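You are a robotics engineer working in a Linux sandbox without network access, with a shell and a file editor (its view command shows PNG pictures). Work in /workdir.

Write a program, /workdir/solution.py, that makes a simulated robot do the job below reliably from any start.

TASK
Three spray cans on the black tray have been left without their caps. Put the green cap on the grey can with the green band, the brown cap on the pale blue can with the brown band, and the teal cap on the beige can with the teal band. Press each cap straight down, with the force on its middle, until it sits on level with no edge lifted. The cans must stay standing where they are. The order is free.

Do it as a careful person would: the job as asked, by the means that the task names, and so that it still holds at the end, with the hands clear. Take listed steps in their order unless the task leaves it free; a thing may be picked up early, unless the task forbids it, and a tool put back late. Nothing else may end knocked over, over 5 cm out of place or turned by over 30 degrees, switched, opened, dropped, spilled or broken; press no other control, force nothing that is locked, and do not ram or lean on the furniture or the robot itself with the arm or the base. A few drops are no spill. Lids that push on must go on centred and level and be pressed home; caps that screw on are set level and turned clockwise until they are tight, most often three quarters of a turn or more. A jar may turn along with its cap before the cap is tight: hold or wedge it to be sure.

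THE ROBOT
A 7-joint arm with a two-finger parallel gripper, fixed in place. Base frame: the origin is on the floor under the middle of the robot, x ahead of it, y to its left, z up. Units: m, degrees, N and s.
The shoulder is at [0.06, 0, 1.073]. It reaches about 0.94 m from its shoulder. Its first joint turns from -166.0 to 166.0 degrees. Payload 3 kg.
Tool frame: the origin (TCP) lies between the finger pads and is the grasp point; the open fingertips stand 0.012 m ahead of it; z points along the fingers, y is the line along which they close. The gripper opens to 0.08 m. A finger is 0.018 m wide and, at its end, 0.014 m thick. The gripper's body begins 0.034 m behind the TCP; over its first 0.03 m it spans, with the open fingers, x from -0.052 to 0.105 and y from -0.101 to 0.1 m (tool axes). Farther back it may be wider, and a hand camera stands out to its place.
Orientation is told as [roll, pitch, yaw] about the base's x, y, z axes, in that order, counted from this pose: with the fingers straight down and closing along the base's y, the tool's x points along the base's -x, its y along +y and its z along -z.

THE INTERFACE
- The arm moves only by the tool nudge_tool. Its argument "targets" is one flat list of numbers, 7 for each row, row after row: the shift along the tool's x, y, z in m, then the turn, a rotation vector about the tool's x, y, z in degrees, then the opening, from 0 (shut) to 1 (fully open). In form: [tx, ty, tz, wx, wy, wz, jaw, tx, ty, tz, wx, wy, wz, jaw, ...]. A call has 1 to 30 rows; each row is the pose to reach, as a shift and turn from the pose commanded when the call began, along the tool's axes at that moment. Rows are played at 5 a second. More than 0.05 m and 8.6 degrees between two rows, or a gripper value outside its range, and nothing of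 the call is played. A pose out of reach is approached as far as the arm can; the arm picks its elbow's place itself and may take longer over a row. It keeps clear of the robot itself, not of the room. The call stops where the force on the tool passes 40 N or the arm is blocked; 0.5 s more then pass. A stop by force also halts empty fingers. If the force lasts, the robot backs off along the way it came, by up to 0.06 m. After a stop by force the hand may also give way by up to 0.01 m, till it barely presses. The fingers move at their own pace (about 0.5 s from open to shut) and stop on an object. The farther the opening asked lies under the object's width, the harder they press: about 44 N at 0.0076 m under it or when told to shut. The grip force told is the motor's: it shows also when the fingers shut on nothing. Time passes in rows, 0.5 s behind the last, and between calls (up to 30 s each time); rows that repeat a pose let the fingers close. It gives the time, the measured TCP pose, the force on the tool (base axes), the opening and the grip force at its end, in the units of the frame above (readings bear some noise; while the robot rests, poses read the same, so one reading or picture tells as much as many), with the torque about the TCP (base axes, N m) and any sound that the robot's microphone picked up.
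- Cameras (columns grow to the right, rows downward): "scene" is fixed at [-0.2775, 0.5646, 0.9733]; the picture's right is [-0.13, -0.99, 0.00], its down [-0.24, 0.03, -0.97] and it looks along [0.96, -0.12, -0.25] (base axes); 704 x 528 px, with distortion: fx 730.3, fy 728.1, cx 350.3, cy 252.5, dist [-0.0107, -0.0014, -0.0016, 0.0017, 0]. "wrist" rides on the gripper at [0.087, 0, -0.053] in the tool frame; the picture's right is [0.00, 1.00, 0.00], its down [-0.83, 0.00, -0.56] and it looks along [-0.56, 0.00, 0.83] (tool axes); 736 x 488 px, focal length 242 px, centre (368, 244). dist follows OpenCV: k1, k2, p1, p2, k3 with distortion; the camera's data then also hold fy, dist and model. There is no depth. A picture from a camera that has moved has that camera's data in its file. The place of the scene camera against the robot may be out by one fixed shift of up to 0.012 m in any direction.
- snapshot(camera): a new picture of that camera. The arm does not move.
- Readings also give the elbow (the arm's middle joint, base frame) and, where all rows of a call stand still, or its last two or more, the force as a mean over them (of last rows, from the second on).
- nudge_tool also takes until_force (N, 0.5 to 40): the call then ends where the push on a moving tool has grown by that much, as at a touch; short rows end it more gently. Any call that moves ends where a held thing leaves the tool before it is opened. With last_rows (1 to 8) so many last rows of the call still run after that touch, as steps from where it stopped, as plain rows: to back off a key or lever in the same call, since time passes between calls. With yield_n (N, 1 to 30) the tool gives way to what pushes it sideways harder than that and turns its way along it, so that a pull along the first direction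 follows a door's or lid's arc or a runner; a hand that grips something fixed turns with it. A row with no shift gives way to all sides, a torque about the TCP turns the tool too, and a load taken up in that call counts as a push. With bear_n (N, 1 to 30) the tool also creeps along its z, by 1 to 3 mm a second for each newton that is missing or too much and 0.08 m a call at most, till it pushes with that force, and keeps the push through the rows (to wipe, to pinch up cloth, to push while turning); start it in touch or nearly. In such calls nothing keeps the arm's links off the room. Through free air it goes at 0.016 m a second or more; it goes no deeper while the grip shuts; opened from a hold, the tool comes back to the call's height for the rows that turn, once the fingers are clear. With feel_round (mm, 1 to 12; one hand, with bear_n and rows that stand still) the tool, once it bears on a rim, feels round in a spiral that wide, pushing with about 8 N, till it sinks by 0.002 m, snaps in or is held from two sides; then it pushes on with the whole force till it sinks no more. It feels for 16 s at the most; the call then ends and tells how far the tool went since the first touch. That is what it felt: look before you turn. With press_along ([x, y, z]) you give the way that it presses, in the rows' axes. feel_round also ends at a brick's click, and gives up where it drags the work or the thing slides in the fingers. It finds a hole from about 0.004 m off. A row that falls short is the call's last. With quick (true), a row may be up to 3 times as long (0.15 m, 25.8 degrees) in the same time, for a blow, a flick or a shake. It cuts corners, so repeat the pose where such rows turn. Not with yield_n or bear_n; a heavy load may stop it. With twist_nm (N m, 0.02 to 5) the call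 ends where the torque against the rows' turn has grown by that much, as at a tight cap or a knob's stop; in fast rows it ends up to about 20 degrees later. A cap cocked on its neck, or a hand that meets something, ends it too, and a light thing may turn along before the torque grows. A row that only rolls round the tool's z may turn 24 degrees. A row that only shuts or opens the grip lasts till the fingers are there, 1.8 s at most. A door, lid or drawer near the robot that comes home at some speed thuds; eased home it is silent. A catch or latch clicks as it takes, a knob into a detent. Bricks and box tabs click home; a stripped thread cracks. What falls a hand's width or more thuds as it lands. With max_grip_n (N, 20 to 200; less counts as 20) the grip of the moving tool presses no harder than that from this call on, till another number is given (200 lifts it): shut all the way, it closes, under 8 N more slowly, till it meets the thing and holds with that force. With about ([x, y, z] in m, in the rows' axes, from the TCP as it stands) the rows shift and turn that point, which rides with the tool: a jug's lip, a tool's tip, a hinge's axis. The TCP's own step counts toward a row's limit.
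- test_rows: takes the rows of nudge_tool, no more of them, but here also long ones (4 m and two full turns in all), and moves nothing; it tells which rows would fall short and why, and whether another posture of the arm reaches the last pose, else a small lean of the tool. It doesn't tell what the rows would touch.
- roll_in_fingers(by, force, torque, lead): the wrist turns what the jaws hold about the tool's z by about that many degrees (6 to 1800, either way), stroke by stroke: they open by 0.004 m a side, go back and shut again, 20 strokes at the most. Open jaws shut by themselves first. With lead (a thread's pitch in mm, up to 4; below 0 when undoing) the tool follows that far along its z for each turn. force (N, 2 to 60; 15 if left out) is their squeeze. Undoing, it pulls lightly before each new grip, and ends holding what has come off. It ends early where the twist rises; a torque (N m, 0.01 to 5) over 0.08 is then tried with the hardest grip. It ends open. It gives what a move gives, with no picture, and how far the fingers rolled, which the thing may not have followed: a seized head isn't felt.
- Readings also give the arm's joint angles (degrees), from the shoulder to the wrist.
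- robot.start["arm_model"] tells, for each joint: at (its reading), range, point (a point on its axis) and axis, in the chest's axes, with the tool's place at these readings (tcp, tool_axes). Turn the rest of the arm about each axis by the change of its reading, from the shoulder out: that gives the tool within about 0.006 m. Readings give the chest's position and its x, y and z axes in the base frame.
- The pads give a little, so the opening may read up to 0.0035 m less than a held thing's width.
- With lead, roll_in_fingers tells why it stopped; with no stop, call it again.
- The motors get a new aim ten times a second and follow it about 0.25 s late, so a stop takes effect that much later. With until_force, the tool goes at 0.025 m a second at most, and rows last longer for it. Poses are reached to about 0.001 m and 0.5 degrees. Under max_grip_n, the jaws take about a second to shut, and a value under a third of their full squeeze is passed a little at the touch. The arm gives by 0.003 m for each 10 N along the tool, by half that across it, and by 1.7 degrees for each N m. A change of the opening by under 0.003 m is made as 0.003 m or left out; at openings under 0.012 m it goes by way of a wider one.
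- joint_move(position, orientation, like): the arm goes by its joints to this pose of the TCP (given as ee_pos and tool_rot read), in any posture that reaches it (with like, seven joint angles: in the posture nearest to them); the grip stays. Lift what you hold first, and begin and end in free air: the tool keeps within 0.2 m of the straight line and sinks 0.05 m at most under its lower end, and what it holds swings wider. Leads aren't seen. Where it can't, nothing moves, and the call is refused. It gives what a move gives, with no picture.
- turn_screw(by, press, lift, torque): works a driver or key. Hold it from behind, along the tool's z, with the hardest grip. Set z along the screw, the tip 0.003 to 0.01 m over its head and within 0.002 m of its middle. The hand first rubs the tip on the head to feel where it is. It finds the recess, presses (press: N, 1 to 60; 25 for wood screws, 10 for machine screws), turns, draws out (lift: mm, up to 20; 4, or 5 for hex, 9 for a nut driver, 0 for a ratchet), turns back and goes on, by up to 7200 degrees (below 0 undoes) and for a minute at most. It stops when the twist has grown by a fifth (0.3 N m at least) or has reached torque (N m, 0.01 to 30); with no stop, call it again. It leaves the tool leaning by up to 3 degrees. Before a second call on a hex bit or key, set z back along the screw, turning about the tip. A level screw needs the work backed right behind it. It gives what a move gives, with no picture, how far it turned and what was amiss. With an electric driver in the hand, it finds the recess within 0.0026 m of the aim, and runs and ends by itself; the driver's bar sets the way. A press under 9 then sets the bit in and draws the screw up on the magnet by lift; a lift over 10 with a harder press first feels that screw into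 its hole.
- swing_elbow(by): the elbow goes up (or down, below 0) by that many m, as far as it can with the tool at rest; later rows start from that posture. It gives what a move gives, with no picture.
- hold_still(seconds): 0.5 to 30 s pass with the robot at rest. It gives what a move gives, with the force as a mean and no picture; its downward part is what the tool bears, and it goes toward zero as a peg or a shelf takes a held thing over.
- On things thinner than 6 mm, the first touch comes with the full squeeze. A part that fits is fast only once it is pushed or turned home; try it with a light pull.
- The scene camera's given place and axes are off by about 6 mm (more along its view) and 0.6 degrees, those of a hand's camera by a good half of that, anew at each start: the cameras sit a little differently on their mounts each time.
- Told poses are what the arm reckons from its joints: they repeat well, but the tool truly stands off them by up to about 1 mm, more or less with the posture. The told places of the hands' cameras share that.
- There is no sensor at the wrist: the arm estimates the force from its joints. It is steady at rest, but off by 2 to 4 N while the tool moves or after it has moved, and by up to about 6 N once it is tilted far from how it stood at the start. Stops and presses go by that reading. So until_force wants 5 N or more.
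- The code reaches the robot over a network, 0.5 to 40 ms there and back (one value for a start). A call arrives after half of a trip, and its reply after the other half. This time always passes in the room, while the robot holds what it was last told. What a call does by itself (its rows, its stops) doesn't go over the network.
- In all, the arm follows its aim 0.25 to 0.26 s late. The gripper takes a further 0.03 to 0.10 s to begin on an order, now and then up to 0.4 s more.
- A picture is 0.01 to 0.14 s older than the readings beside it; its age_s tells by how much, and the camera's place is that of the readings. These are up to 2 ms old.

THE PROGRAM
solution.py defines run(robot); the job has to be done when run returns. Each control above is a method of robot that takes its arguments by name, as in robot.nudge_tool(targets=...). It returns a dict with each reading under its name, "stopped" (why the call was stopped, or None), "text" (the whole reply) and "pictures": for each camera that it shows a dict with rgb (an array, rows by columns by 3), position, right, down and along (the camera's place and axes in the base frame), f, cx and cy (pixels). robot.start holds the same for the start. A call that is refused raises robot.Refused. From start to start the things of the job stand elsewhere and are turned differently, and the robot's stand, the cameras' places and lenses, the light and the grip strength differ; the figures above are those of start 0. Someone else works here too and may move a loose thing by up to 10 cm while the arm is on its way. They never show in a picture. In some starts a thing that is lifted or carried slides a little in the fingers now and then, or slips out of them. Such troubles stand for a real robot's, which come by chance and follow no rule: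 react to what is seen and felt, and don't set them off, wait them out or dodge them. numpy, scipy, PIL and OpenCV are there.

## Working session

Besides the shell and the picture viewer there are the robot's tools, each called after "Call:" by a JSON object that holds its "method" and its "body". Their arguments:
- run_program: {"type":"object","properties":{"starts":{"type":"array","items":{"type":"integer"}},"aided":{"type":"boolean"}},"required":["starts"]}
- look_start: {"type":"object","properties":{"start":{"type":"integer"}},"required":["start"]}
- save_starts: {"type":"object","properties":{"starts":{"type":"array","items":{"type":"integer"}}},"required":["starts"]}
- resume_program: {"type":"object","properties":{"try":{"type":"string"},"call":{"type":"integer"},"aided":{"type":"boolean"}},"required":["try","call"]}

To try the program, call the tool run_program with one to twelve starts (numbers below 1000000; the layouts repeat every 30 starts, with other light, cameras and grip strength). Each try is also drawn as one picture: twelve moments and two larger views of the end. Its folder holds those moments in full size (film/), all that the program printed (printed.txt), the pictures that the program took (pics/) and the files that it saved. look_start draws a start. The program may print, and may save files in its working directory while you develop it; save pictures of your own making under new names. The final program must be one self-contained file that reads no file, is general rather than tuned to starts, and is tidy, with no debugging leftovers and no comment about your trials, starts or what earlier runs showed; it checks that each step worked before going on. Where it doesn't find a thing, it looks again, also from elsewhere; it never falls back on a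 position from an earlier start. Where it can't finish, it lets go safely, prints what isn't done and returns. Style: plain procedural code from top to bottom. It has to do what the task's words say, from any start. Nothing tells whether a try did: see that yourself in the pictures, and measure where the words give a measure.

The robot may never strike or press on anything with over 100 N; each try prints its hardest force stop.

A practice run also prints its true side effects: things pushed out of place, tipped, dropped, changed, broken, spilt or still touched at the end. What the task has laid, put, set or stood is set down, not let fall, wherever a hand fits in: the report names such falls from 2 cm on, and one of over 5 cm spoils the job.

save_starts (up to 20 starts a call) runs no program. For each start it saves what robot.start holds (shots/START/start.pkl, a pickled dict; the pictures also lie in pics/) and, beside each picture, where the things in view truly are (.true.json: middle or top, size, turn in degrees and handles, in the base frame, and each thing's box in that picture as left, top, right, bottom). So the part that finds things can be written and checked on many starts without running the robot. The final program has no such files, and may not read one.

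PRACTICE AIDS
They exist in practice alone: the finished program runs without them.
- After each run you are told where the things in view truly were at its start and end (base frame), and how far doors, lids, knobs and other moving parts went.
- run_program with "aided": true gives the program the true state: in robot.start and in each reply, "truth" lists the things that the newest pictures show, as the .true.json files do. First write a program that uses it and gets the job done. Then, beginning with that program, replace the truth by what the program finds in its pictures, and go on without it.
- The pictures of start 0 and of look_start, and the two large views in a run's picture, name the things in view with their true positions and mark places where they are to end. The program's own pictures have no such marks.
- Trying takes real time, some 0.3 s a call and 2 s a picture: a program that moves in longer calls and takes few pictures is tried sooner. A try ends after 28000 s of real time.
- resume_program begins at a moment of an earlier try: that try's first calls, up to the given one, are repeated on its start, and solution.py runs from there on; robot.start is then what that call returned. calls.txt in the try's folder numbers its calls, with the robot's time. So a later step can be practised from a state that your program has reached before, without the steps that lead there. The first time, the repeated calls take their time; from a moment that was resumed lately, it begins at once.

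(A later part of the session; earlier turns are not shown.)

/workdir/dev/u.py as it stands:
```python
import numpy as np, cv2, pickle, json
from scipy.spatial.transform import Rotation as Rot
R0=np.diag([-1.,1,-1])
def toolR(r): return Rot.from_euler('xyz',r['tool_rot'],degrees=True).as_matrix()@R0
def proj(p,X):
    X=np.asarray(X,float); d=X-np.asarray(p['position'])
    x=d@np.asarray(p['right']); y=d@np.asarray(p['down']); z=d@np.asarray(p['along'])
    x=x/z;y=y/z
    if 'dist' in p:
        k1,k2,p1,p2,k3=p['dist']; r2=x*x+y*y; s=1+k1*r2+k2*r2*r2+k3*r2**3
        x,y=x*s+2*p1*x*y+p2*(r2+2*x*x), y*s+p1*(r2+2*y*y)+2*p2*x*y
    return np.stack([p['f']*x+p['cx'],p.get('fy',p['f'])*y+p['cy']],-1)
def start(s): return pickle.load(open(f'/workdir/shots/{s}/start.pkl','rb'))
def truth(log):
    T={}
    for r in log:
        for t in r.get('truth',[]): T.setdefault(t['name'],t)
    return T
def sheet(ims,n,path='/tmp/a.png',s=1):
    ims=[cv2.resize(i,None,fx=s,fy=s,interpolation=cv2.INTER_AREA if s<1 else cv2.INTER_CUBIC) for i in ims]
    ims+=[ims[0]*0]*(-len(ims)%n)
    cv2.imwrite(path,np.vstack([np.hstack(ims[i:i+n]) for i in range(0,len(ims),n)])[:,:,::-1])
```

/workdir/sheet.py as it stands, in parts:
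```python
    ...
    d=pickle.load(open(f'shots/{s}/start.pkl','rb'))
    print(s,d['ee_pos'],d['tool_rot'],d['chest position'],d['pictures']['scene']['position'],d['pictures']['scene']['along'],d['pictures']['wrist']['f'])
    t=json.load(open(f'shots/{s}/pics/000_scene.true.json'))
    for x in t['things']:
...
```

View /tmp/a.png

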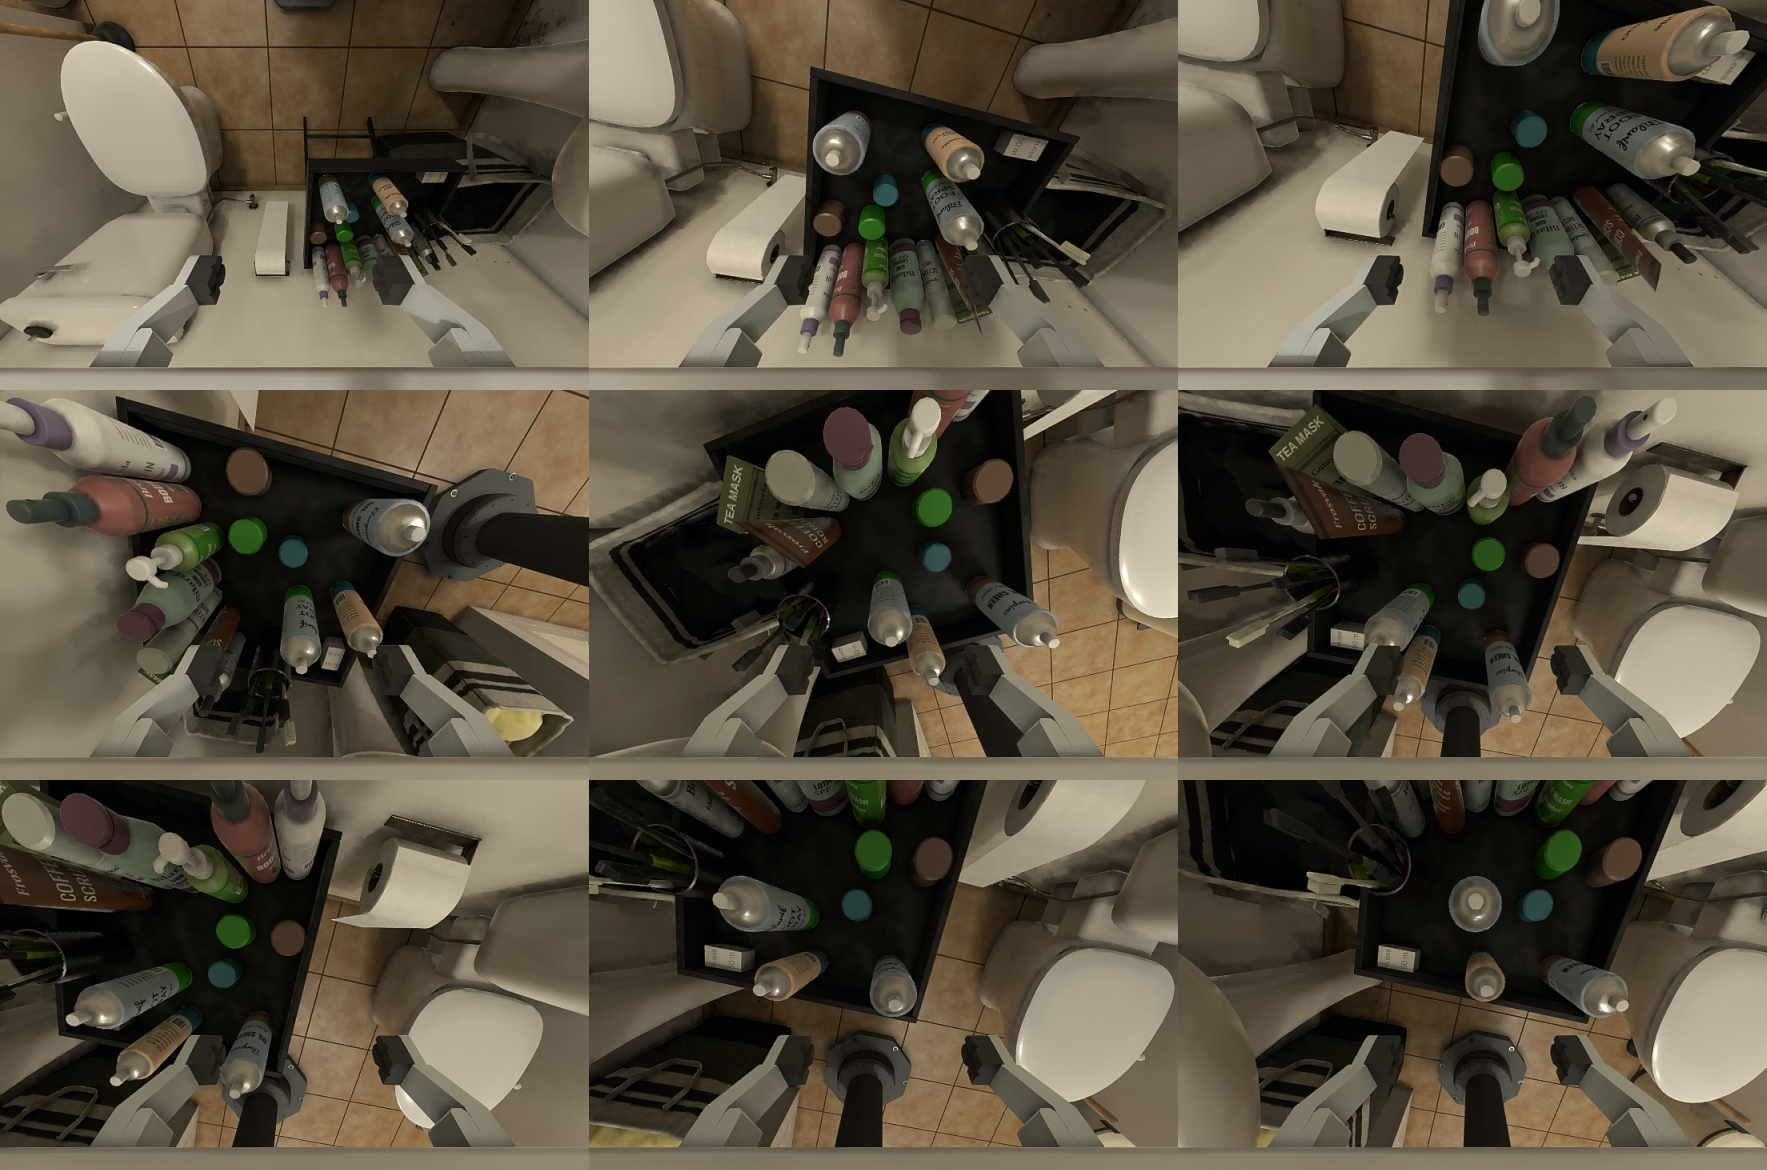

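```bash
cd /workdir; cat > dev/lay.py <<'E'
import sys; sys.path.insert(0,'/workdir/dev')
from u import *
out={}
for s in range(30):
    d=start(s); T={t['name']:t for c in('scene','wrist') for t in json.load(open(f'/workdir/shots/{s}/pics/000_{c}.true.json'))['things']}
    cans=np.array([T[n]['centre'][:2] for n in('foot spray can','sheen spray can','dry shampoo can')])
    a=45 if cans[:,1].mean()>.35 else 0
    M=Rot.from_euler('z',a,degrees=True).as_matrix()
    best=[]
    o=np.array([.463,.576,0]) if a else np.array([.735,.122,0])
    for du in np.arange(-.2,.201,.05):
      for dv in np.arange(-.2,.201,.05):
        t=o+M@[du,dv,0]; sc=0
        for c in('scene','wrist'):
          p=d['pictures'][c]; hsv=cv2.cvtColor(p['rgb'],cv2.COLOR_RGB2HSV).astype(int)
          for (u,v,zs,h0,h1,s0) in [(0,0,(.59,.6,.61),82,102,80),(.075,-.01,(.59,.6,.615),45,68,130),(.143,.013,(.59,.62,.65,.68),35,65,110),(.187,-.031,(.62,.66,.7,.72,.73),-5,9,100),(.144,.072,(.735,.745),150,182,50)]:
            for z in zs:
              for e in ((0,0),(.012,0),(-.012,0),(0,.012),(0,-.012)):
                P=t+M@[u+e[0],v+e[1],z]
                if (P-p['position'])@p['along']<.05: continue
                x,y=proj(p,P).astype(int)
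                if 0<=x<hsv.shape[1] and 0<=y<hsv.shape[0]:
                    h,S,V=hsv[y,x]; sc+=(h0<=h<=h1 and S>s0 and V>25)
        best.append((sc,round(du,2),round(dv,2),t))
    best.sort(key=lambda b:-b[0]); t=best[0][3]
    g=t+M@[.075,-.01,0]; b=t+M@[.084,-.0955,0]
    D=lambda q:np.linalg.norm([q[0]-.06,q[1],.455])
    rel=(cans-t[:2])@M[:2,:2]
    print(s,a,best[0][0],best[1][0],np.round(t[:2],3),'dist g %.3f b %.3f'%(D(g),D(b)),np.round(rel,3).tolist())
    out[s]=(a,t,cans)
pickle.dump(out,open('/workdir/dev/lay.pkl','wb'))
E
python3 dev/lay.py
```

```text
0 45 28 14 [0.428 0.611] dist g 0.907 b 0.903 [[-0.034, 0.098], [-0.092, -0.087], [-0.064, 0.016]]
1 45 85 44 [0.498 0.611] dist g 0.942 b 0.944 [[-0.058, 0.153], [-0.03, -0.071], [-0.127, 0.067]]
2 45 84 51 [0.463 0.576] dist g 0.899 b 0.900 [[-0.058, 0.153], [-0.101, -0.077], [-0.069, 0.054]]
3 45 120 46 [0.428 0.541] dist g 0.857 b 0.857 [[-0.023, 0.083], [-0.089, -0.07], [-0.103, 0.016]]
4 45 88 45 [0.498 0.541] dist g 0.894 b 0.900 [[-0.058, 0.153], [-0.059, -0.069], [-0.072, 0.047]]
5 45 59 47 [0.428 0.611] dist g 0.907 b 0.903 [[-0.059, 0.106], [-0.052, -0.079], [-0.095, 0.035]]
6 45 88 34 [0.428 0.611] dist g 0.907 b 0.903 [[-0.058, 0.152], [-0.063, -0.083], [-0.097, 0.074]]
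7 45 74 71 [0.463 0.505] dist g 0.852 b 0.857 [[-0.072, 0.112], [-0.108, -0.094], [-0.115, 0.022]]
8 0 113 38 [0.735 0.122] dist g 0.884 b 0.885 [[-0.058, 0.161], [-0.092, -0.077], [-0.062, 0.078]]
9 45 84 56 [0.428 0.541] dist g 0.857 b 0.857 [[-0.084, 0.112], [-0.126, -0.094], [-0.118, 0.017]]
10 45 95 47 [0.463 0.576] dist g 0.899 b 0.900 [[-0.039, 0.111], [-0.074, -0.07], [-0.066, 0.014]]
11 45 52 31 [0.498 0.611] dist g 0.942 b 0.944 [[-0.047, 0.113], [-0.084, -0.096], [-0.119, 0.029]]
12 45 44 41 [0.428 0.611] dist g 0.907 b 0.903 [[-0.058, 0.152], [-0.103, -0.083], [-0.028, 0.077]]
13 45 96 40 [0.463 0.576] dist g 0.899 b 0.900 [[-0.058, 0.153], [-0.048, -0.068], [-0.093, 0.064]]
14 45 91 49 [0.463 0.576] dist g 0.899 b 0.900 [[-0.058, 0.153], [-0.02, -0.095], [-0.064, 0.049]]
15 0 72 55 [0.785 0.072] dist g 0.922 b 0.928 [[-0.044, 0.1], [-0.11, -0.085], [-0.118, 0.019]]
16 45 79 51 [0.463 0.576] dist g 0.899 b 0.900 [[-0.045, 0.088], [-0.115, -0.063], [-0.129, 0.052]]
17 45 99 41 [0.498 0.541] dist g 0.894 b 0.900 [[-0.035, 0.117], [-0.123, -0.094], [-0.107, 0.029]]
18 45 69 38 [0.534 0.576] dist g 0.937 b 0.944 [[-0.08, 0.128], [-0.015, -0.095], [-0.073, 0.024]]
19 45 106 31 [0.498 0.611] dist g 0.942 b 0.944 [[-0.058, 0.153], [-0.107, -0.086], [-0.025, 0.074]]
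20 45 53 31 [0.428 0.611] dist g 0.907 b 0.903 [[-0.059, 0.153], [-0.027, -0.08], [-0.114, 0.053]]
21 45 83 40 [0.463 0.576] dist g 0.899 b 0.900 [[-0.058, 0.153], [-0.084, -0.05], [-0.117, 0.047]]
22 45 92 65 [0.428 0.541] dist g 0.857 b 0.857 [[-0.026, 0.101], [-0.12, -0.098], [-0.101, 0.011]]
23 0 87 42 [0.785 0.072] dist g 0.922 b 0.928 [[-0.076, 0.109], [-0.092, -0.058], [-0.103, 0.028]]
24 45 98 59 [0.428 0.541] dist g 0.857 b 0.857 [[-0.057, 0.153], [-0.118, -0.074], [-0.075, 0.067]]
25 45 94 35 [0.498 0.541] dist g 0.894 b 0.900 [[-0.03, 0.114], [-0.12, -0.09], [-0.082, 0.013]]
26 0 68 45 [0.685 0.072] dist g 0.837 b 0.843 [[-0.03, 0.11], [-0.037, -0.067], [-0.126, 0.027]]
27 45 112 33 [0.463 0.576] dist g 0.899 b 0.900 [[-0.08, 0.112], [-0.127, -0.056], [-0.107, 0.028]]
28 45 95 45 [0.498 0.541] dist g 0.894 b 0.900 [[-0.126, 0.107], [-0.037, -0.086], [-0.093, 0.015]]
29 45 89 52 [0.463 0.647] dist g 0.949 b 0.946 [[-0.032, 0.091], [-0.095, -0.075], [-0.111, 0.062]]
```

```bash
cd /workdir; cat > dev/model.py <<'E'
import numpy as np
from scipy.spatial import ConvexHull
def skin(corners, step=0.008):
    corners=np.asarray(corners,float); out=[]
    for a,b,c in corners[ConvexHull(corners).simplices]:
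        n=int(max(np.linalg.norm(a-b),np.linalg.norm(b-c),np.linalg.norm(a-c))/step*1.5)+1
        i,j=np.mgrid[:n+1,:n+1].reshape(2,-1); k=i+j<=n
        out.append(a+np.outer(i[k]/n,b-a)+np.outer(j[k]/n,c-a))
    out=np.vstack([corners]+out)
    return out[np.unique(np.round(out/step).astype(int),axis=0,return_index=True)[1]]
def slab(x0,x1,y0,y1,z): return [(x,y,z) for x in(x0,x1) for y in(y0,y1)]
A=np.linspace(0,2*np.pi,20,endpoint=False); C,S,O=np.cos(A),np.sin(A),np.ones(20)
def disc(r,z,x=0): return np.c_[x+r*C,r*S,z*O].tolist()
def wheel(r,y): return np.c_[r*C,y*O,r*S].tolist()
HULLS=[slab(-.018,.018,-.094,.094,-.034)+slab(-.016,.016,-.101,.1,-.044)+slab(-.0316,.0316,-.03,.03,-.09)+slab(-.024,.024,-.104,.1,-.09)+slab(-.022,.022,-.095,.095,-.102),
 slab(-.052,-.03,-.02,.02,-.04)+slab(-.052,-.03,-.02,.02,-.08),
 [(x,y,z) for x,z in((.070,-.058),(.092,-.043),(.106,-.063),(.084,-.078)) for y in(-.014,.014)],
 slab(.02,.02,-.005,.005,-.086)+slab(.02,.02,-.005,.005,-.097)+slab(.08,.08,-.005,.005,-.06)+slab(.08,.08,-.005,.005,-.071),
 disc(.044,-.1)+disc(.044,-.155)+slab(-.03,.03,-.092,-.05,-.102)+slab(-.03,.03,-.092,-.05,-.125),
 slab(-.012,.012,.04,.101,-.1)+slab(-.012,.012,.04,.098,-.127)]
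FINGER=[slab(-.009,.009,0,.014,.012)+slab(-.009,.009,0,.015,-.006), slab(-.009,.009,.005,.015,-.006)+slab(-.0105,.0105,.008,.0264,-.027)+slab(-.0105,.0105,.008,.0264,-.034)]
# wrist frame: x towards the tool's axis, y along joint 6, z along the tool
LINK6=[wheel(.05,.044)+wheel(.05,-.045)+disc(.044,.051,.088)+disc(.044,-.06,.088)]
# forearm frame: x along the forearm towards the wrist, y along joint 6
LINK5=[wheel(.053,-.045)+wheel(.053,-.095)+wheel(.04,-.125), wheel(.05,-.06)+wheel(.04,-.12)+[(-.14,y,z) for y in(-.06,-.11) for z in(-.035,.035)]]
E
python3 - <<'E'
import sys; sys.path.insert(0,'dev')
from u import *; from model import *
ims=[]
for s in (28,2,22,0,1,15,10,8):
    d=start(s); R=toolR(d); p=d['pictures']['scene']; am=d['arm_model']; t=np.array(d['ee_pos'])
    W=np.array(am['point'][5])+d['chest position']; a5,a6,a7=map(np.array,am['axis'][4:7])
    k=3; c=proj(p,t-R[:,2]*.12); hw=p['f']*.17/np.linalg.norm(t-p['position']); sc=225/hw
    M=np.array([[sc,0,225-sc*c[0]],[0,sc,225-sc*c[1]]]); im=cv2.warpAffine(p['rgb'],M,(450,450),flags=cv2.INTER_CUBIC)
    def draw(P,col):
        uv=proj(p,P)*sc+M[:,2]; cv2.polylines(im,[cv2.convexHull(uv.astype(np.int32))],True,col,1)
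    for h in HULLS: draw(np.array(h)@R.T+t,(255,255,0))
    for h in FINGER:
        for sg in(1,-1): draw(((np.array(h)+[0,.04,0])*[1,sg,1])@R.T+t,(255,0,0))
    F6=np.c_[np.cross(a6,a7),a6,a7]
    if F6[:,0]@(t-W)<0: F6[:,0]*=-1
    for h in LINK6: draw(np.array(h)@F6.T+W,(0,255,0))
    for h in LINK5: draw(np.array(h)@np.c_[a5,a6,np.cross(a5,a6)].T+W,(0,255,255))
    ims.append(im)
sheet(ims,4)
log=pickle.load(open('runs/004_start29/log.pkl','rb'))
M=Rot.from_euler('z',45,degrees=True).as_matrix(); ims=[]
for z in (.60,.615,.63):
    u,v=np.meshgrid(np.arange(-.22,.3,.001),np.arange(.3,-.18,-.001))
    P=np.stack([u,v,0*u+z],-1)@M.T+[.463,.647,0]; acc=[]
    for i in (2,4,5,8):
        p=log[i]['pictures']['wrist']; uv=proj(p,P).astype(np.float32)
        acc.append(cv2.remap(p['rgb'],uv[...,0],uv[...,1],cv2.INTER_LINEAR).mean(2))
    im=(np.clip(np.stack([acc[0],acc[2],acc[3]],-1)/120,0,1)**.7*255).astype(np.uint8).copy()
    for k in range(-20,30,5):
        cv2.putText(im,str(k),(220+k*10,475),0,.4,(255,255,0)); im[470:,220+k*10]=255
        if k>-18: cv2.putText(im,str(k),(0,300-k*10),0,.4,(255,255,0)); im[300-k*10,:10]=255
    ims.append(im)
sheet(ims,3,'/tmp/b.png')
E
```

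```text
(no output)
```

View /tmp/a.png

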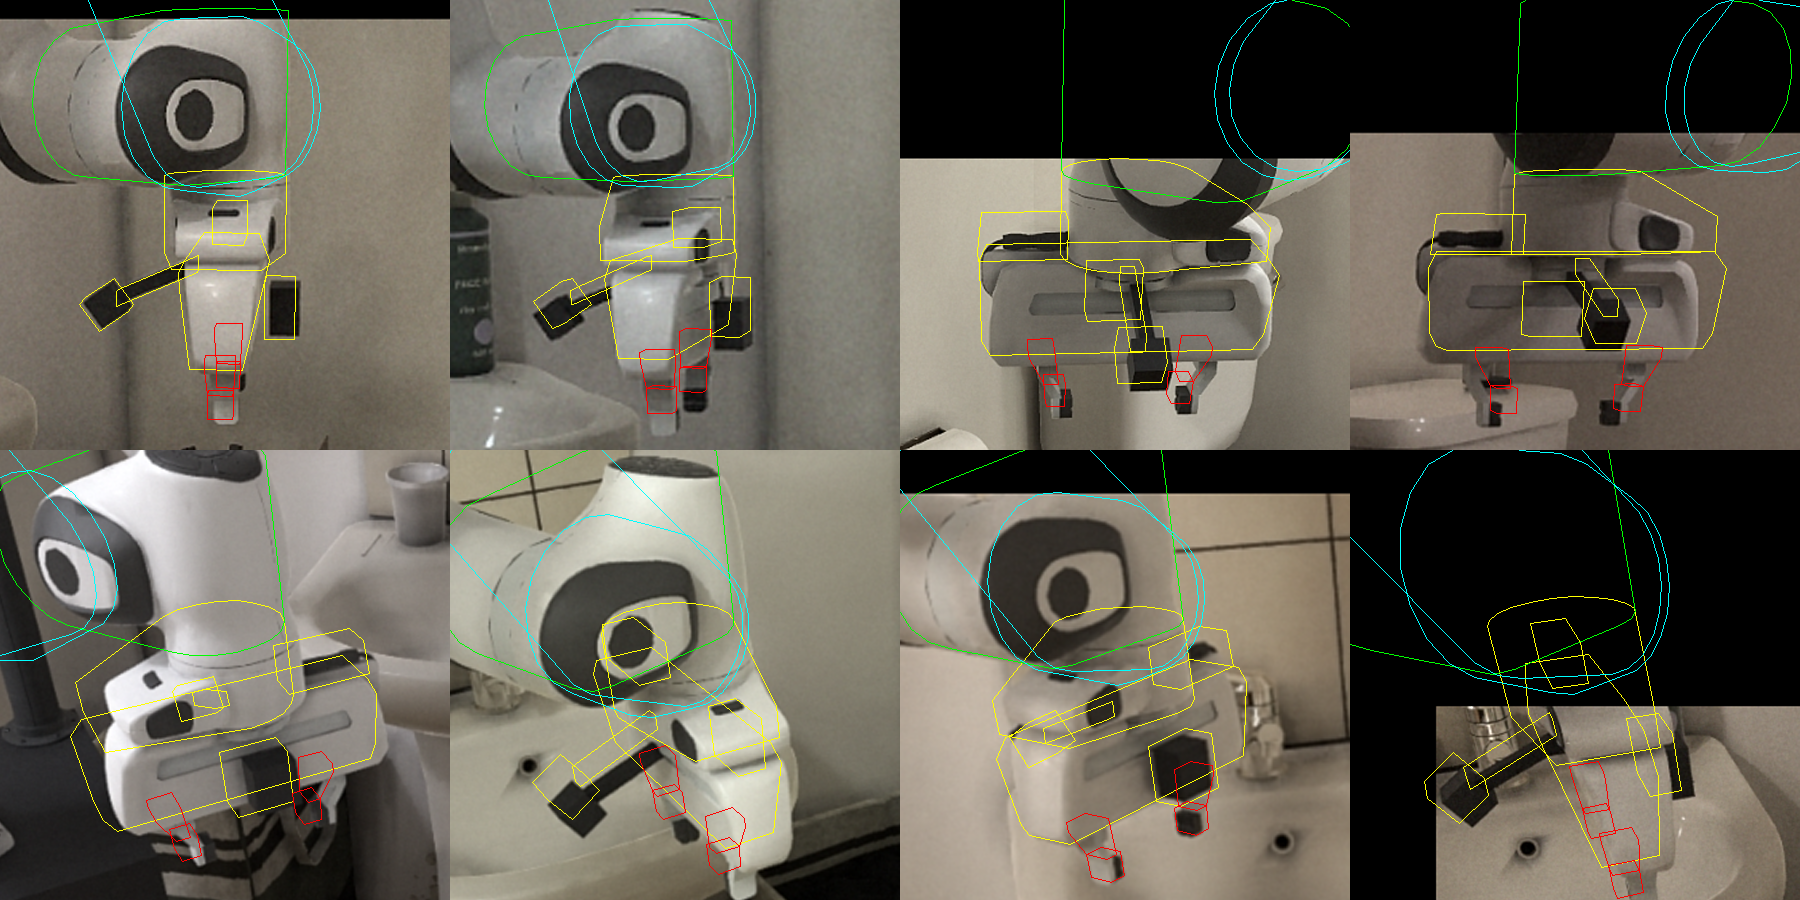

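View /tmp/b.png

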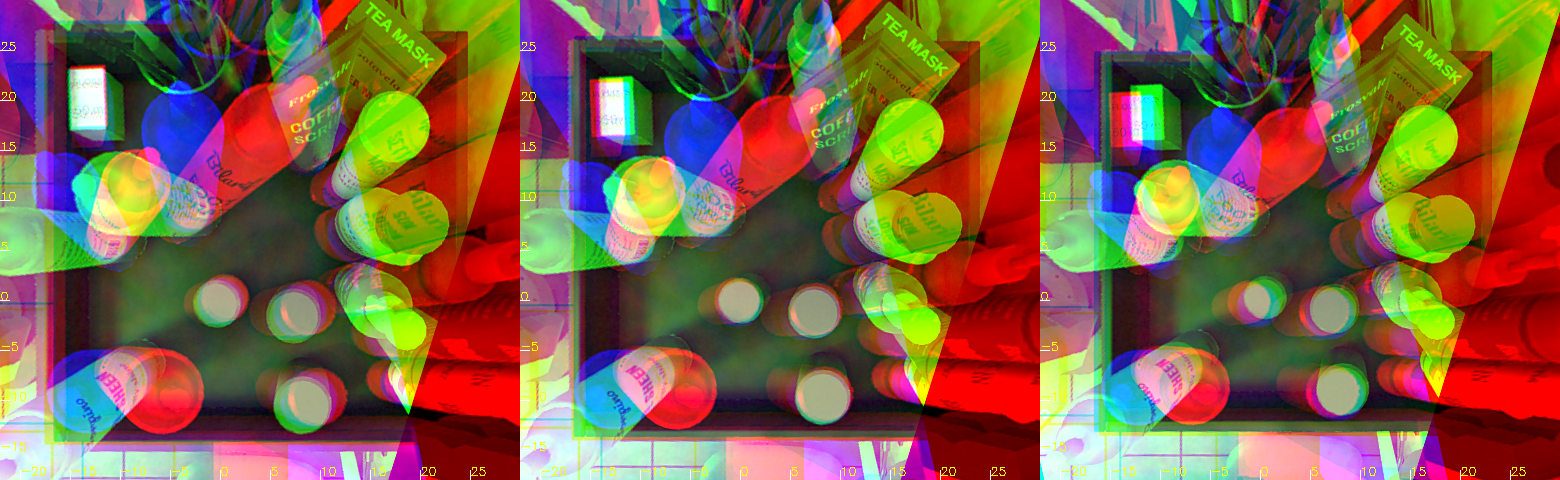

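```bash
cd /workdir; python3 - <<'E'
import re
s=open('dev/model.py').read()
s=s[:s.index('LINK6=')]+'''LINK6=[wheel(.05,.044)+wheel(.05,-.04)+wheel(.04,-.056)+disc(.044,.051,.088)+disc(.044,-.06,.088)]
LINK5=[wheel(.052,.045)+wheel(.053,.10)+wheel(.04,.128), wheel(.05,.06)+wheel(.04,.12)+[(-.14,y,z) for y in(.06,.11) for z in(-.03,.03)]]
'''
open('dev/model.py','w').write(s)
E
python3 - <<'E'
import sys; sys.path.insert(0,'dev')
from u import *; from model import *
ims=[]
for s,sh in ((28,(0,5)),(2,(2,13)),(15,(18,24)),(10,(-2,6))):
    d=start(s); R=toolR(d); p=d['pictures']['scene']; am=d['arm_model']; t=np.array(d['ee_pos'])
    W=np.array(am['point'][5])+d['chest position']; a5,a6,a7=map(np.array,am['axis'][4:7])
    c=proj(p,W+[0,0,-.03]); hw=p['f']*.2/np.linalg.norm(t-p['position']); sc=225/hw
    M=np.array([[sc,0,225-sc*c[0]],[0,sc,225-sc*c[1]]]); im=cv2.warpAffine(p['rgb'],M,(450,450),flags=cv2.INTER_CUBIC)
    def draw(P,col):
        uv=proj(p,P)*sc+M[:,2]+np.array(sh)*.85; cv2.polylines(im,[cv2.convexHull(uv.astype(np.int32))],True,col,1)
    for h in HULLS: draw(np.array(h)@R.T+t,(255,255,0))
    F6=np.c_[np.cross(a6,a7),a6,a7]
    if F6[:,0]@(t-W)<0: F6[:,0]*=-1
    for h in LINK6: draw(np.array(h)@F6.T+W,(0,255,0))
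    for h in LINK5: draw(np.array(h)@np.c_[a5,a6,np.cross(a5,a6)].T+W,(0,255,255))
    ims.append(im)
log=pickle.load(open('runs/004_start29/log.pkl','rb'))
M=Rot.from_euler('z',45,degrees=True).as_matrix()
for i in (3,4,6,7):
    u,v=np.meshgrid(np.arange(450)/3000+.01,-.02-np.arange(450)/3000)
    P=np.stack([u,v,0*u+.62],-1)@M.T+[.463,.647,0]
    p=log[i]['pictures']['wrist']; uv=proj(p,P).astype(np.float32)
    im=(np.clip(cv2.remap(p['rgb'],uv[...,0],uv[...,1],cv2.INTER_CUBIC)/100,0,1)**.8*255).astype(np.uint8)
    for k in range(-16,-2): cv2.putText(im,str(k),(10,int((-.02-k/100)*3000)),0,.4,(255,255,0)); im[int((-.02-k/100)*3000),:10]=255
    ims.append(im)
for s,n,z in ((21,'sheen spray can',.7),(13,'sheen spray can',.7),(6,'dry shampoo can',.7),(22,'foot spray can',.71)):
    d=start(s); p=d['pictures']['scene']; T={t['name']:t for t in json.load(open(f'shots/{s}/pics/000_scene.true.json'))['things']}
    c=np.array(T[n]['centre']); e=c-p['position']; e=np.array([e[1],-e[0],0]); e/=np.linalg.norm(e)
    a,b=np.meshgrid((np.arange(450)-225)/4500,.76-np.arange(450)/4500)
    P=a[...,None]*e+np.stack([c[0]+0*a,c[1]+0*a,b],-1); uv=proj(p,P).astype(np.float32)
    im=cv2.remap(p['rgb'],uv[...,0],uv[...,1],cv2.INTER_CUBIC)
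    for k in range(67,76): cv2.putText(im,str(k),(10,int((.76-k/100)*4500)),0,.4,(255,255,0)); im[int((.76-k/100)*4500),:10]=255
    ims.append(im)
sheet(ims,4)
E
```

```text
(no output)
```

View /tmp/a.png

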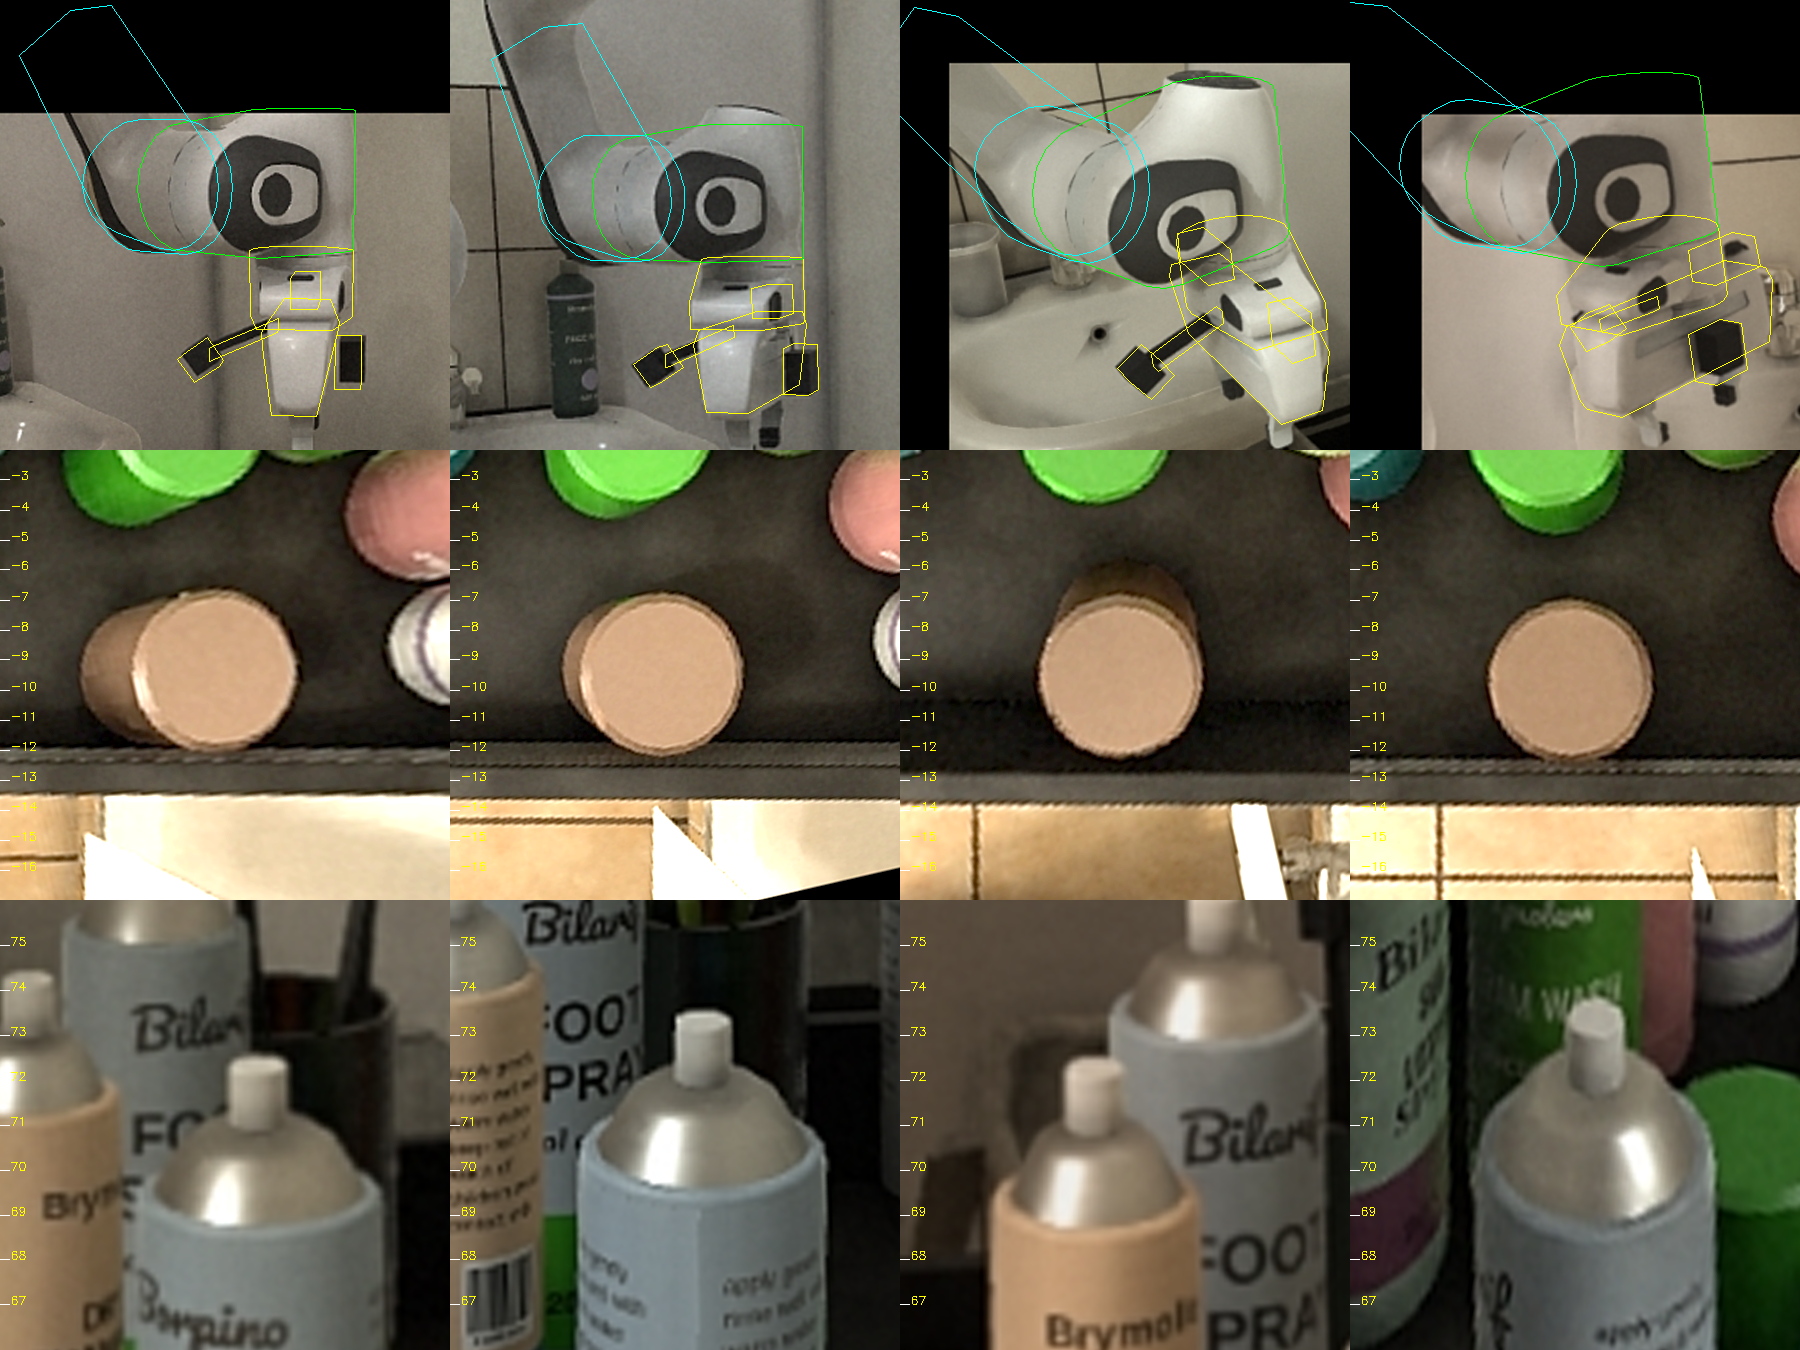

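```bash
cd /workdir; cat > dev/feas.py <<'E'
import sys; sys.path.insert(0,'/workdir/dev')
from u import *; from model import *
from scipy import ndimage as ni
lay=pickle.load(open('/workdir/dev/lay.pkl','rb'))
SH=np.array([.06,0,1.073]); G=.0025
CAPS={'teal':(0,0,.023,.611),'green':(.075,-.01,.026,.618),'brown':(.084,-.0955,.0275,.618)}
CANS={'green':(0,.026,.716),'brown':(1,.0275,.706),'teal':(2,.023,.703)}
def world(s,done=(),skip=(),caps=CAPS):
    a,t,cans=lay[s]; M=Rot.from_euler('z',a,degrees=True).as_matrix()
    lo=np.array([t[0]-.32,t[1]-.32,.55]); X,Y=np.mgrid[:256,:256]*G+lo[:2,None,None]
    U=(X-t[0])*M[0,0]+(Y-t[1])*M[1,0]; V=(X-t[0])*M[0,1]+(Y-t[1])*M[1,1]
    H=np.zeros_like(X); o=(U>-.165)&(U<.238)&(V>-.138)&(V<.257); i=(U>-.153)&(U<.226)&(V>-.126)&(V<.245)
    H[o]=.622; H[i]=.566; H[U>.255]=2
    def cyl(u,v,r,z): m=np.hypot(U-u,V-v)<=r; H[m]=np.maximum(H[m],z)
    cyl(.143,.013,.0245,.69);cyl(.143,.013,.015,.745);cyl(.128,.03,.008,.745);cyl(.12,.04,.006,.745)
    cyl(.187,-.031,.027,.735);cyl(.187,-.031,.013,.777);cyl(.201,-.083,.0235,.73);cyl(.201,-.083,.012,.772)
    cyl(.144,.062,.021,.73);cyl(.144,.082,.021,.73);cyl(.144,.072,.018,.752);cyl(.136,.126,.02,.741);cyl(.092,.154,.028,.761);cyl(.077,.215,.02,.735)
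    cyl(-.005,.216,.055,.758)
    m=(abs(V+.253)<.05)&(abs(U-.2)<.052); H[m]=.601+np.sqrt(.052**2-(U[m]-.2)**2)
    m=(abs(U+.132)<.018)&(abs(V-.21)<.03); H[m]=.601
    for n,(k,r,z) in CANS.items():
        u,v=(cans[k]-t[:2])@M[:2,:2]
        if n in done: cyl(u,v,r,z+CAPS[n][3]-.566)
        else: cyl(u,v,r,z); cyl(u,v,r-.006,z+.01); cyl(u,v,r*.55,z+.017); cyl(u,v,.0065,z+.031)
    for n,(u,v,r,z) in caps.items():
        if n not in done and n not in skip: cyl(u,v,r,z)
    D=ni.distance_transform_edt((lo[2]+np.arange(110)*G)>H[...,None]).astype(np.float32)*G-G/2
    return lo,D,t,M
HAND=np.vstack([skin(h,.009) for h in HULLS]); FING=np.vstack([skin(h,.006) for h in FINGER])
L6=np.vstack([skin(h,.014) for h in LINK6]); L6=L6[L6[:,2]>0]; L5=np.vstack([skin(h,.014) for h in LINK5])
un=lambda v:v/np.linalg.norm(v,axis=-1,keepdims=True)
def wrist(P,R):
    z=R[:,:,2]; P7=P-.207*z; f=un(P7-SH)
    for _ in range(6):
        a6=un(np.cross(f,z)); n=np.cross(z,a6); W=P7-.088*n
        d=np.linalg.norm(W-SH,axis=1); e=(W-SH)/d[:,None]
        up=un(np.array([0,0,1.])-e*e[:,2:]); b=np.arccos(np.clip((.3928**2+d*d-.3266**2)/(2*.3928*d),-1,1))[:,None]
        f=e*np.cos(b)-up*np.sin(b)
    return W,d,np.stack([n,a6,z],-1),np.stack([f,a6,np.cross(f,a6)],-1)
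def clear(w,pts,P,R):
    lo,D=w[:2]; out=np.empty(len(P),np.float32)
    for i in range(0,len(P),2000):
        q=(pts.astype(np.float32)@(R[i:i+2000].transpose(0,2,1)/G).astype(np.float32)+((P[i:i+2000]-lo)/G+.5).astype(np.float32)[:,None]).astype(np.int32)
        out[i:i+2000]=D.ravel()[np.ravel_multi_index((q[...,0],q[...,1],q[...,2]),D.shape,mode='clip')].min(1)
    return out
def total(w,P,R,half,reach=.716,floor=0.0):
    W,d,F6,F5=wrist(P,R); c=np.where(d<reach,1.,-1.); f=FING+[0,half,0]
    for pts,p,r in ((HAND[::7],P,R),(np.vstack([f,f*[1,-1,1]]),P,R),(HAND,P,R),(L6,W,F6),(L5,W,F5)):
        k=np.flatnonzero(c>floor); c[k]=np.minimum(c[k],clear(w,pts,p[k],r[k]))
    return c,d
def grasp(s,n,done,rolls=(0,),depth=.004,caps=CAPS,w=None):
    w=w or world(s,done,[n],caps); u,v,r,z=caps[n]; p=w[2]+w[3]@[u,v,z-depth]
    E=np.array([(y,pt,ro) for y in range(-90,270,4) for pt in range(-48,49,4) for ro in rolls],float)
    R=Rot.from_euler('ZYX',E+[lay[s][0],0,0],degrees=True).as_matrix()@R0
    c,d=total(w,np.tile(p,(len(E),1)),R,r+.005)
    k=np.argmax(np.minimum(c,.015)-.00002*abs(E[:,1])-.0001*abs(E[:,2]))
    return round(float(c[k])*1000),E[k].astype(int).tolist()
if __name__=='__main__':
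    for s in range(30):
        print(s,*[(n,grasp(s,n,()),grasp(s,n,(),(-15,-10,-5,0,5,10,15))) for n in CAPS],flush=True)
E
time python3 dev/feas.py | tr -d "',"
```

```text
0 (teal (1 [154 -12 0]) (4 [162 -16 -5])) (green (8 [30 -16 0]) (8 [30 -16 0])) (brown (2 [70 -28 0]) (15 [82 -16 -15]))
1 (teal (9 [110 8 0]) (11 [30 4 -10])) (green (-1000 [-90 0 0]) (-1000 [-90 0 0])) (brown (-1000 [-90 0 0]) (-1000 [-90 0 0]))
2 (teal (18 [2 4 0]) (18 [2 4 0])) (green (9 [18 -16 0]) (9 [18 -16 0])) (brown (1 [66 -20 0]) (15 [82 -16 -15]))
3 (teal (11 [154 -12 0]) (15 [158 -12 -10])) (green (8 [10 -16 0]) (8 [10 -16 0])) (brown (9 [78 -16 0]) (15 [82 -16 -15]))
4 (teal (16 [6 8 0]) (16 [6 8 0])) (green (8 [58 -16 0]) (8 [58 -16 0])) (brown (-1 [-34 -8 0]) (11 [86 -24 -10]))
5 (teal (10 [10 12 0]) (14 [10 8 10])) (green (7 [58 -16 0]) (8 [58 -12 -5])) (brown (2 [70 -28 0]) (4 [-82 12 10]))
6 (teal (18 [10 0 0]) (18 [10 0 0])) (green (8 [58 -16 0]) (8 [58 -16 0])) (brown (2 [70 -28 0]) (10 [78 -12 -5]))
7 (teal (17 [154 0 0]) (17 [154 0 0])) (green (14 [46 -28 0]) (14 [46 -28 0])) (brown (9 [78 -16 0]) (15 [82 -16 -15]))
8 (teal (19 [-10 0 0]) (19 [-10 0 0])) (green (10 [158 28 0]) (12 [38 -36 -10])) (brown (9 [262 28 0]) (15 [86 -16 -15]))
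9 (teal (20 [130 0 0]) (20 [130 0 0])) (green (14 [46 -28 0]) (14 [46 -28 0])) (brown (9 [78 -16 0]) (15 [82 -16 -15]))
10 (teal (4 [158 -16 0]) (6 [162 -16 -5])) (green (8 [58 -16 0]) (8 [58 -16 0])) (brown (1 [66 -20 0]) (12 [262 16 10]))
11 (teal (11 [118 12 0]) (18 [170 -4 -10])) (green (-1000 [-90 0 0]) (-1000 [-90 0 0])) (brown (-1000 [-90 0 0]) (-1000 [-90 0 0]))
12 (teal (18 [-26 8 0]) (18 [-26 8 0])) (green (10 [158 28 0]) (10 [158 28 0])) (brown (2 [70 -28 0]) (15 [82 -16 -15]))
13 (teal (15 [10 12 0]) (15 [10 12 0])) (green (8 [58 -16 0]) (8 [58 -16 0])) (brown (1 [66 -20 0]) (6 [90 -20 -10]))
14 (teal (10 [18 12 0]) (13 [18 16 -5])) (green (9 [18 -16 0]) (9 [18 -16 0])) (brown (-1 [-30 -8 0]) (1 [62 8 -15]))
15 (teal (17 [154 0 0]) (17 [154 0 0])) (green (9 [18 -20 0]) (10 [-18 -16 10])) (brown (-1 [-18 -24 0]) (-1 [-18 -24 0]))
16 (teal (18 [150 0 0]) (18 [150 0 0])) (green (10 [54 -24 0]) (11 [46 -28 10])) (brown (1 [66 -20 0]) (15 [82 -16 -15]))
17 (teal (16 [-46 0 0]) (16 [-46 0 0])) (green (14 [46 -28 0]) (14 [46 -28 0])) (brown (-1 [-34 -8 0]) (15 [82 -16 -15]))
18 (teal (10 [118 -4 0]) (10 [118 -4 0])) (green (-1 [2 -32 0]) (-1 [2 -32 0])) (brown (-1000 [-90 0 0]) (-1000 [-90 0 0]))
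19 (teal (9 [230 16 0]) (15 [158 -8 -15])) (green (-1000 [-90 0 0]) (-1000 [-90 0 0])) (brown (-1000 [-90 0 0]) (-1000 [-90 0 0]))
20 (teal (16 [26 12 0]) (16 [26 12 0])) (green (7 [10 -16 0]) (7 [10 -16 0])) (brown (-1 [-6 -8 0]) (1 [114 0 -10]))
21 (teal (18 [214 0 0]) (18 [214 0 0])) (green (8 [10 -16 0]) (11 [46 -28 10])) (brown (1 [66 -20 0]) (15 [82 -16 -15]))
22 (teal (16 [-42 0 0]) (16 [-42 0 0])) (green (14 [46 -28 0]) (14 [46 -28 0])) (brown (9 [78 -16 0]) (15 [82 -16 -15]))
23 (teal (16 [162 0 0]) (16 [162 0 0])) (green (1 [26 -20 0]) (1 [26 -20 0])) (brown (-1 [-18 -24 0]) (-1 [-18 -24 0]))
24 (teal (20 [-6 0 0]) (20 [-6 0 0])) (green (13 [46 -28 0]) (13 [46 -28 0])) (brown (9 [78 -16 0]) (15 [82 -16 -15]))
25 (teal (15 [130 -4 0]) (15 [130 -4 0])) (green (13 [46 -28 0]) (13 [46 -28 0])) (brown (-1 [-34 -8 0]) (15 [82 -16 -15]))
26 (teal (7 [114 12 0]) (8 [114 12 5])) (green (6 [2 -16 0]) (8 [58 -12 -10])) (brown (8 [86 -32 0]) (8 [86 -32 0]))
27 (teal (16 [138 0 0]) (16 [138 0 0])) (green (11 [42 -24 0]) (11 [42 -24 0])) (brown (1 [66 -20 0]) (15 [82 -16 -15]))
28 (teal (16 [26 4 0]) (16 [26 4 0])) (green (9 [10 -16 0]) (9 [10 -16 0])) (brown (-1 [-34 -8 0]) (1 [-66 0 10]))
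29 (teal (4 [262 8 0]) (10 [-18 4 15])) (green (-1000 [-90 0 0]) (-1000 [-90 0 0])) (brown (-1000 [-90 0 0]) (-1000 [-90 0 0]))
real	2m49.114s
user	2m28.733s
sys	0m19.764s
```

```bash
cd /workdir; cat > dev/head.py <<'E'
import numpy as np, pickle, time
from scipy.spatial.transform import Rotation as Rot
R0=np.diag([-1.,1,-1])
def ori(e): return Rot.from_euler('ZYX',e,degrees=True).as_matrix()@R0
class A: pass
def init(robot):
    A.robot=robot; A.r=robot.start; A.e=np.array(robot.start['tool_rot'][::-1],float); A.jaw=1; A.log=[]
def pose(): return np.array(A.r['ee_pos']), ori(A.r['tool_rot'][::-1])
def show(tag):
    r=A.r; print(tag,r['ee_pos'],r['tool_rot'],'F',r['force'],'T',r['torque'],'w',r['gripper_width'],r['grasp_force'],r['stopped'],[l for l in r['text'].split('\n') if 'sound' in l or 'heard' in l or 'felt' in l])
def go(p=None,e=None,jaw=None,step=.04,tag=None,hold=1,**kw):
    p0,Ra=pose(); p=p0 if p is None else np.array(p,float); e=A.e if e is None else np.array(e,float)
    if jaw is not None: A.jaw=jaw
    n=int(max(np.linalg.norm(p-p0)/step,np.linalg.norm(e-A.e)/7))+1
    way=[(p0+(p-p0)*k/n,ori(A.e+(e-A.e)*k/n)) for k in range(1,n+1)]
    way+=way[-1:]*hold
    for i in range(0,len(way),20):
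        p0,Ra=pose(); rows=[]
        for q,R in way[i:i+20]: rows+=[*(Ra.T@(q-p0)),*Rot.from_matrix(Ra.T@R).as_rotvec(degrees=True),A.jaw]
        A.r=A.robot.nudge_tool(targets=[float(x) for x in rows],**kw)
        if A.r['stopped']: break
    A.e=e
    if tag or A.r['stopped']: show(tag)
def snap(cam='wrist',*names):
    s=A.robot.snapshot(camera=cam); A.log.append((A.r,s)); pickle.dump(A.log,open('log.pkl','wb'))
    for t in s.get('truth',[]):
        if t['name'] in names: print('    ',t['name'],t['centre'],t.get('tilt'),t.get('foot_top_z'),t.get('yaw'))
    return s
E
cat dev/head.py > solution.py; cat >> solution.py <<'E'
def run(robot):
    init(robot); N=('dry shampoo can cap','dry shampoo can')
    cap=np.array([.428,.541,.611]); can=np.array([.332,.469,.703]); e=[175,0,0]; up=np.array([0,0,1.])
    go(pose()[0]*[1,1,0]+up*.92); go(cap+up*.22,e,jaw=.06/.08,tag='over'); snap('wrist',*N)
    go(cap+up*.06,step=.02,tag='near'); snap('wrist',*N)
    go(cap-up*.005,step=.01,tag='down'); snap('wrist',*N)
    go(jaw=0,max_grip_n=20,hold=5,tag='grip'); snap('wrist',*N)
    go(cap+up*.22,step=.02,tag='lift'); snap('wrist',*N)
    go(can+up*.12,[45,0,0],tag='above'); snap('wrist',*N)
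    go(can+up*.055,step=.01,tag='above'); snap('wrist',*N)
    for k in range(14):
        go(pose()[0]*[0,0,1]+can*[1,1,0]-up*.002,hold=2,tag='step')
        if A.r['force'][2]>30 or A.r['stopped']: break
    snap('wrist',*N); snap('scene',*N)
    go(jaw=1,hold=3,tag='open'); go(can+up*.1); snap('wrist',*N)
    go(jaw=0,hold=3); go(can+up*.07,step=.01,tag='pre')
    go(can+up*.04,step=.003,until_force=6,tag='touch'); snap('wrist',*N)
    for k in range(10):
        go(pose()[0]*[0,0,1]+can*[1,1,0]-up*.002,hold=2,tag='press')
        if A.r['force'][2]>33 or A.r['stopped']: break
    go(can+up*.12,step=.01);snap('wrist',*N); snap('scene',*N)
    for r,s in A.log:
        if 'wrist' in s['pictures']: print(np.round(ori(r['tool_rot'][::-1]).T@(s['pictures']['wrist']['position']-r['ee_pos']),4),end='')
E
```

```text
(no output)
```

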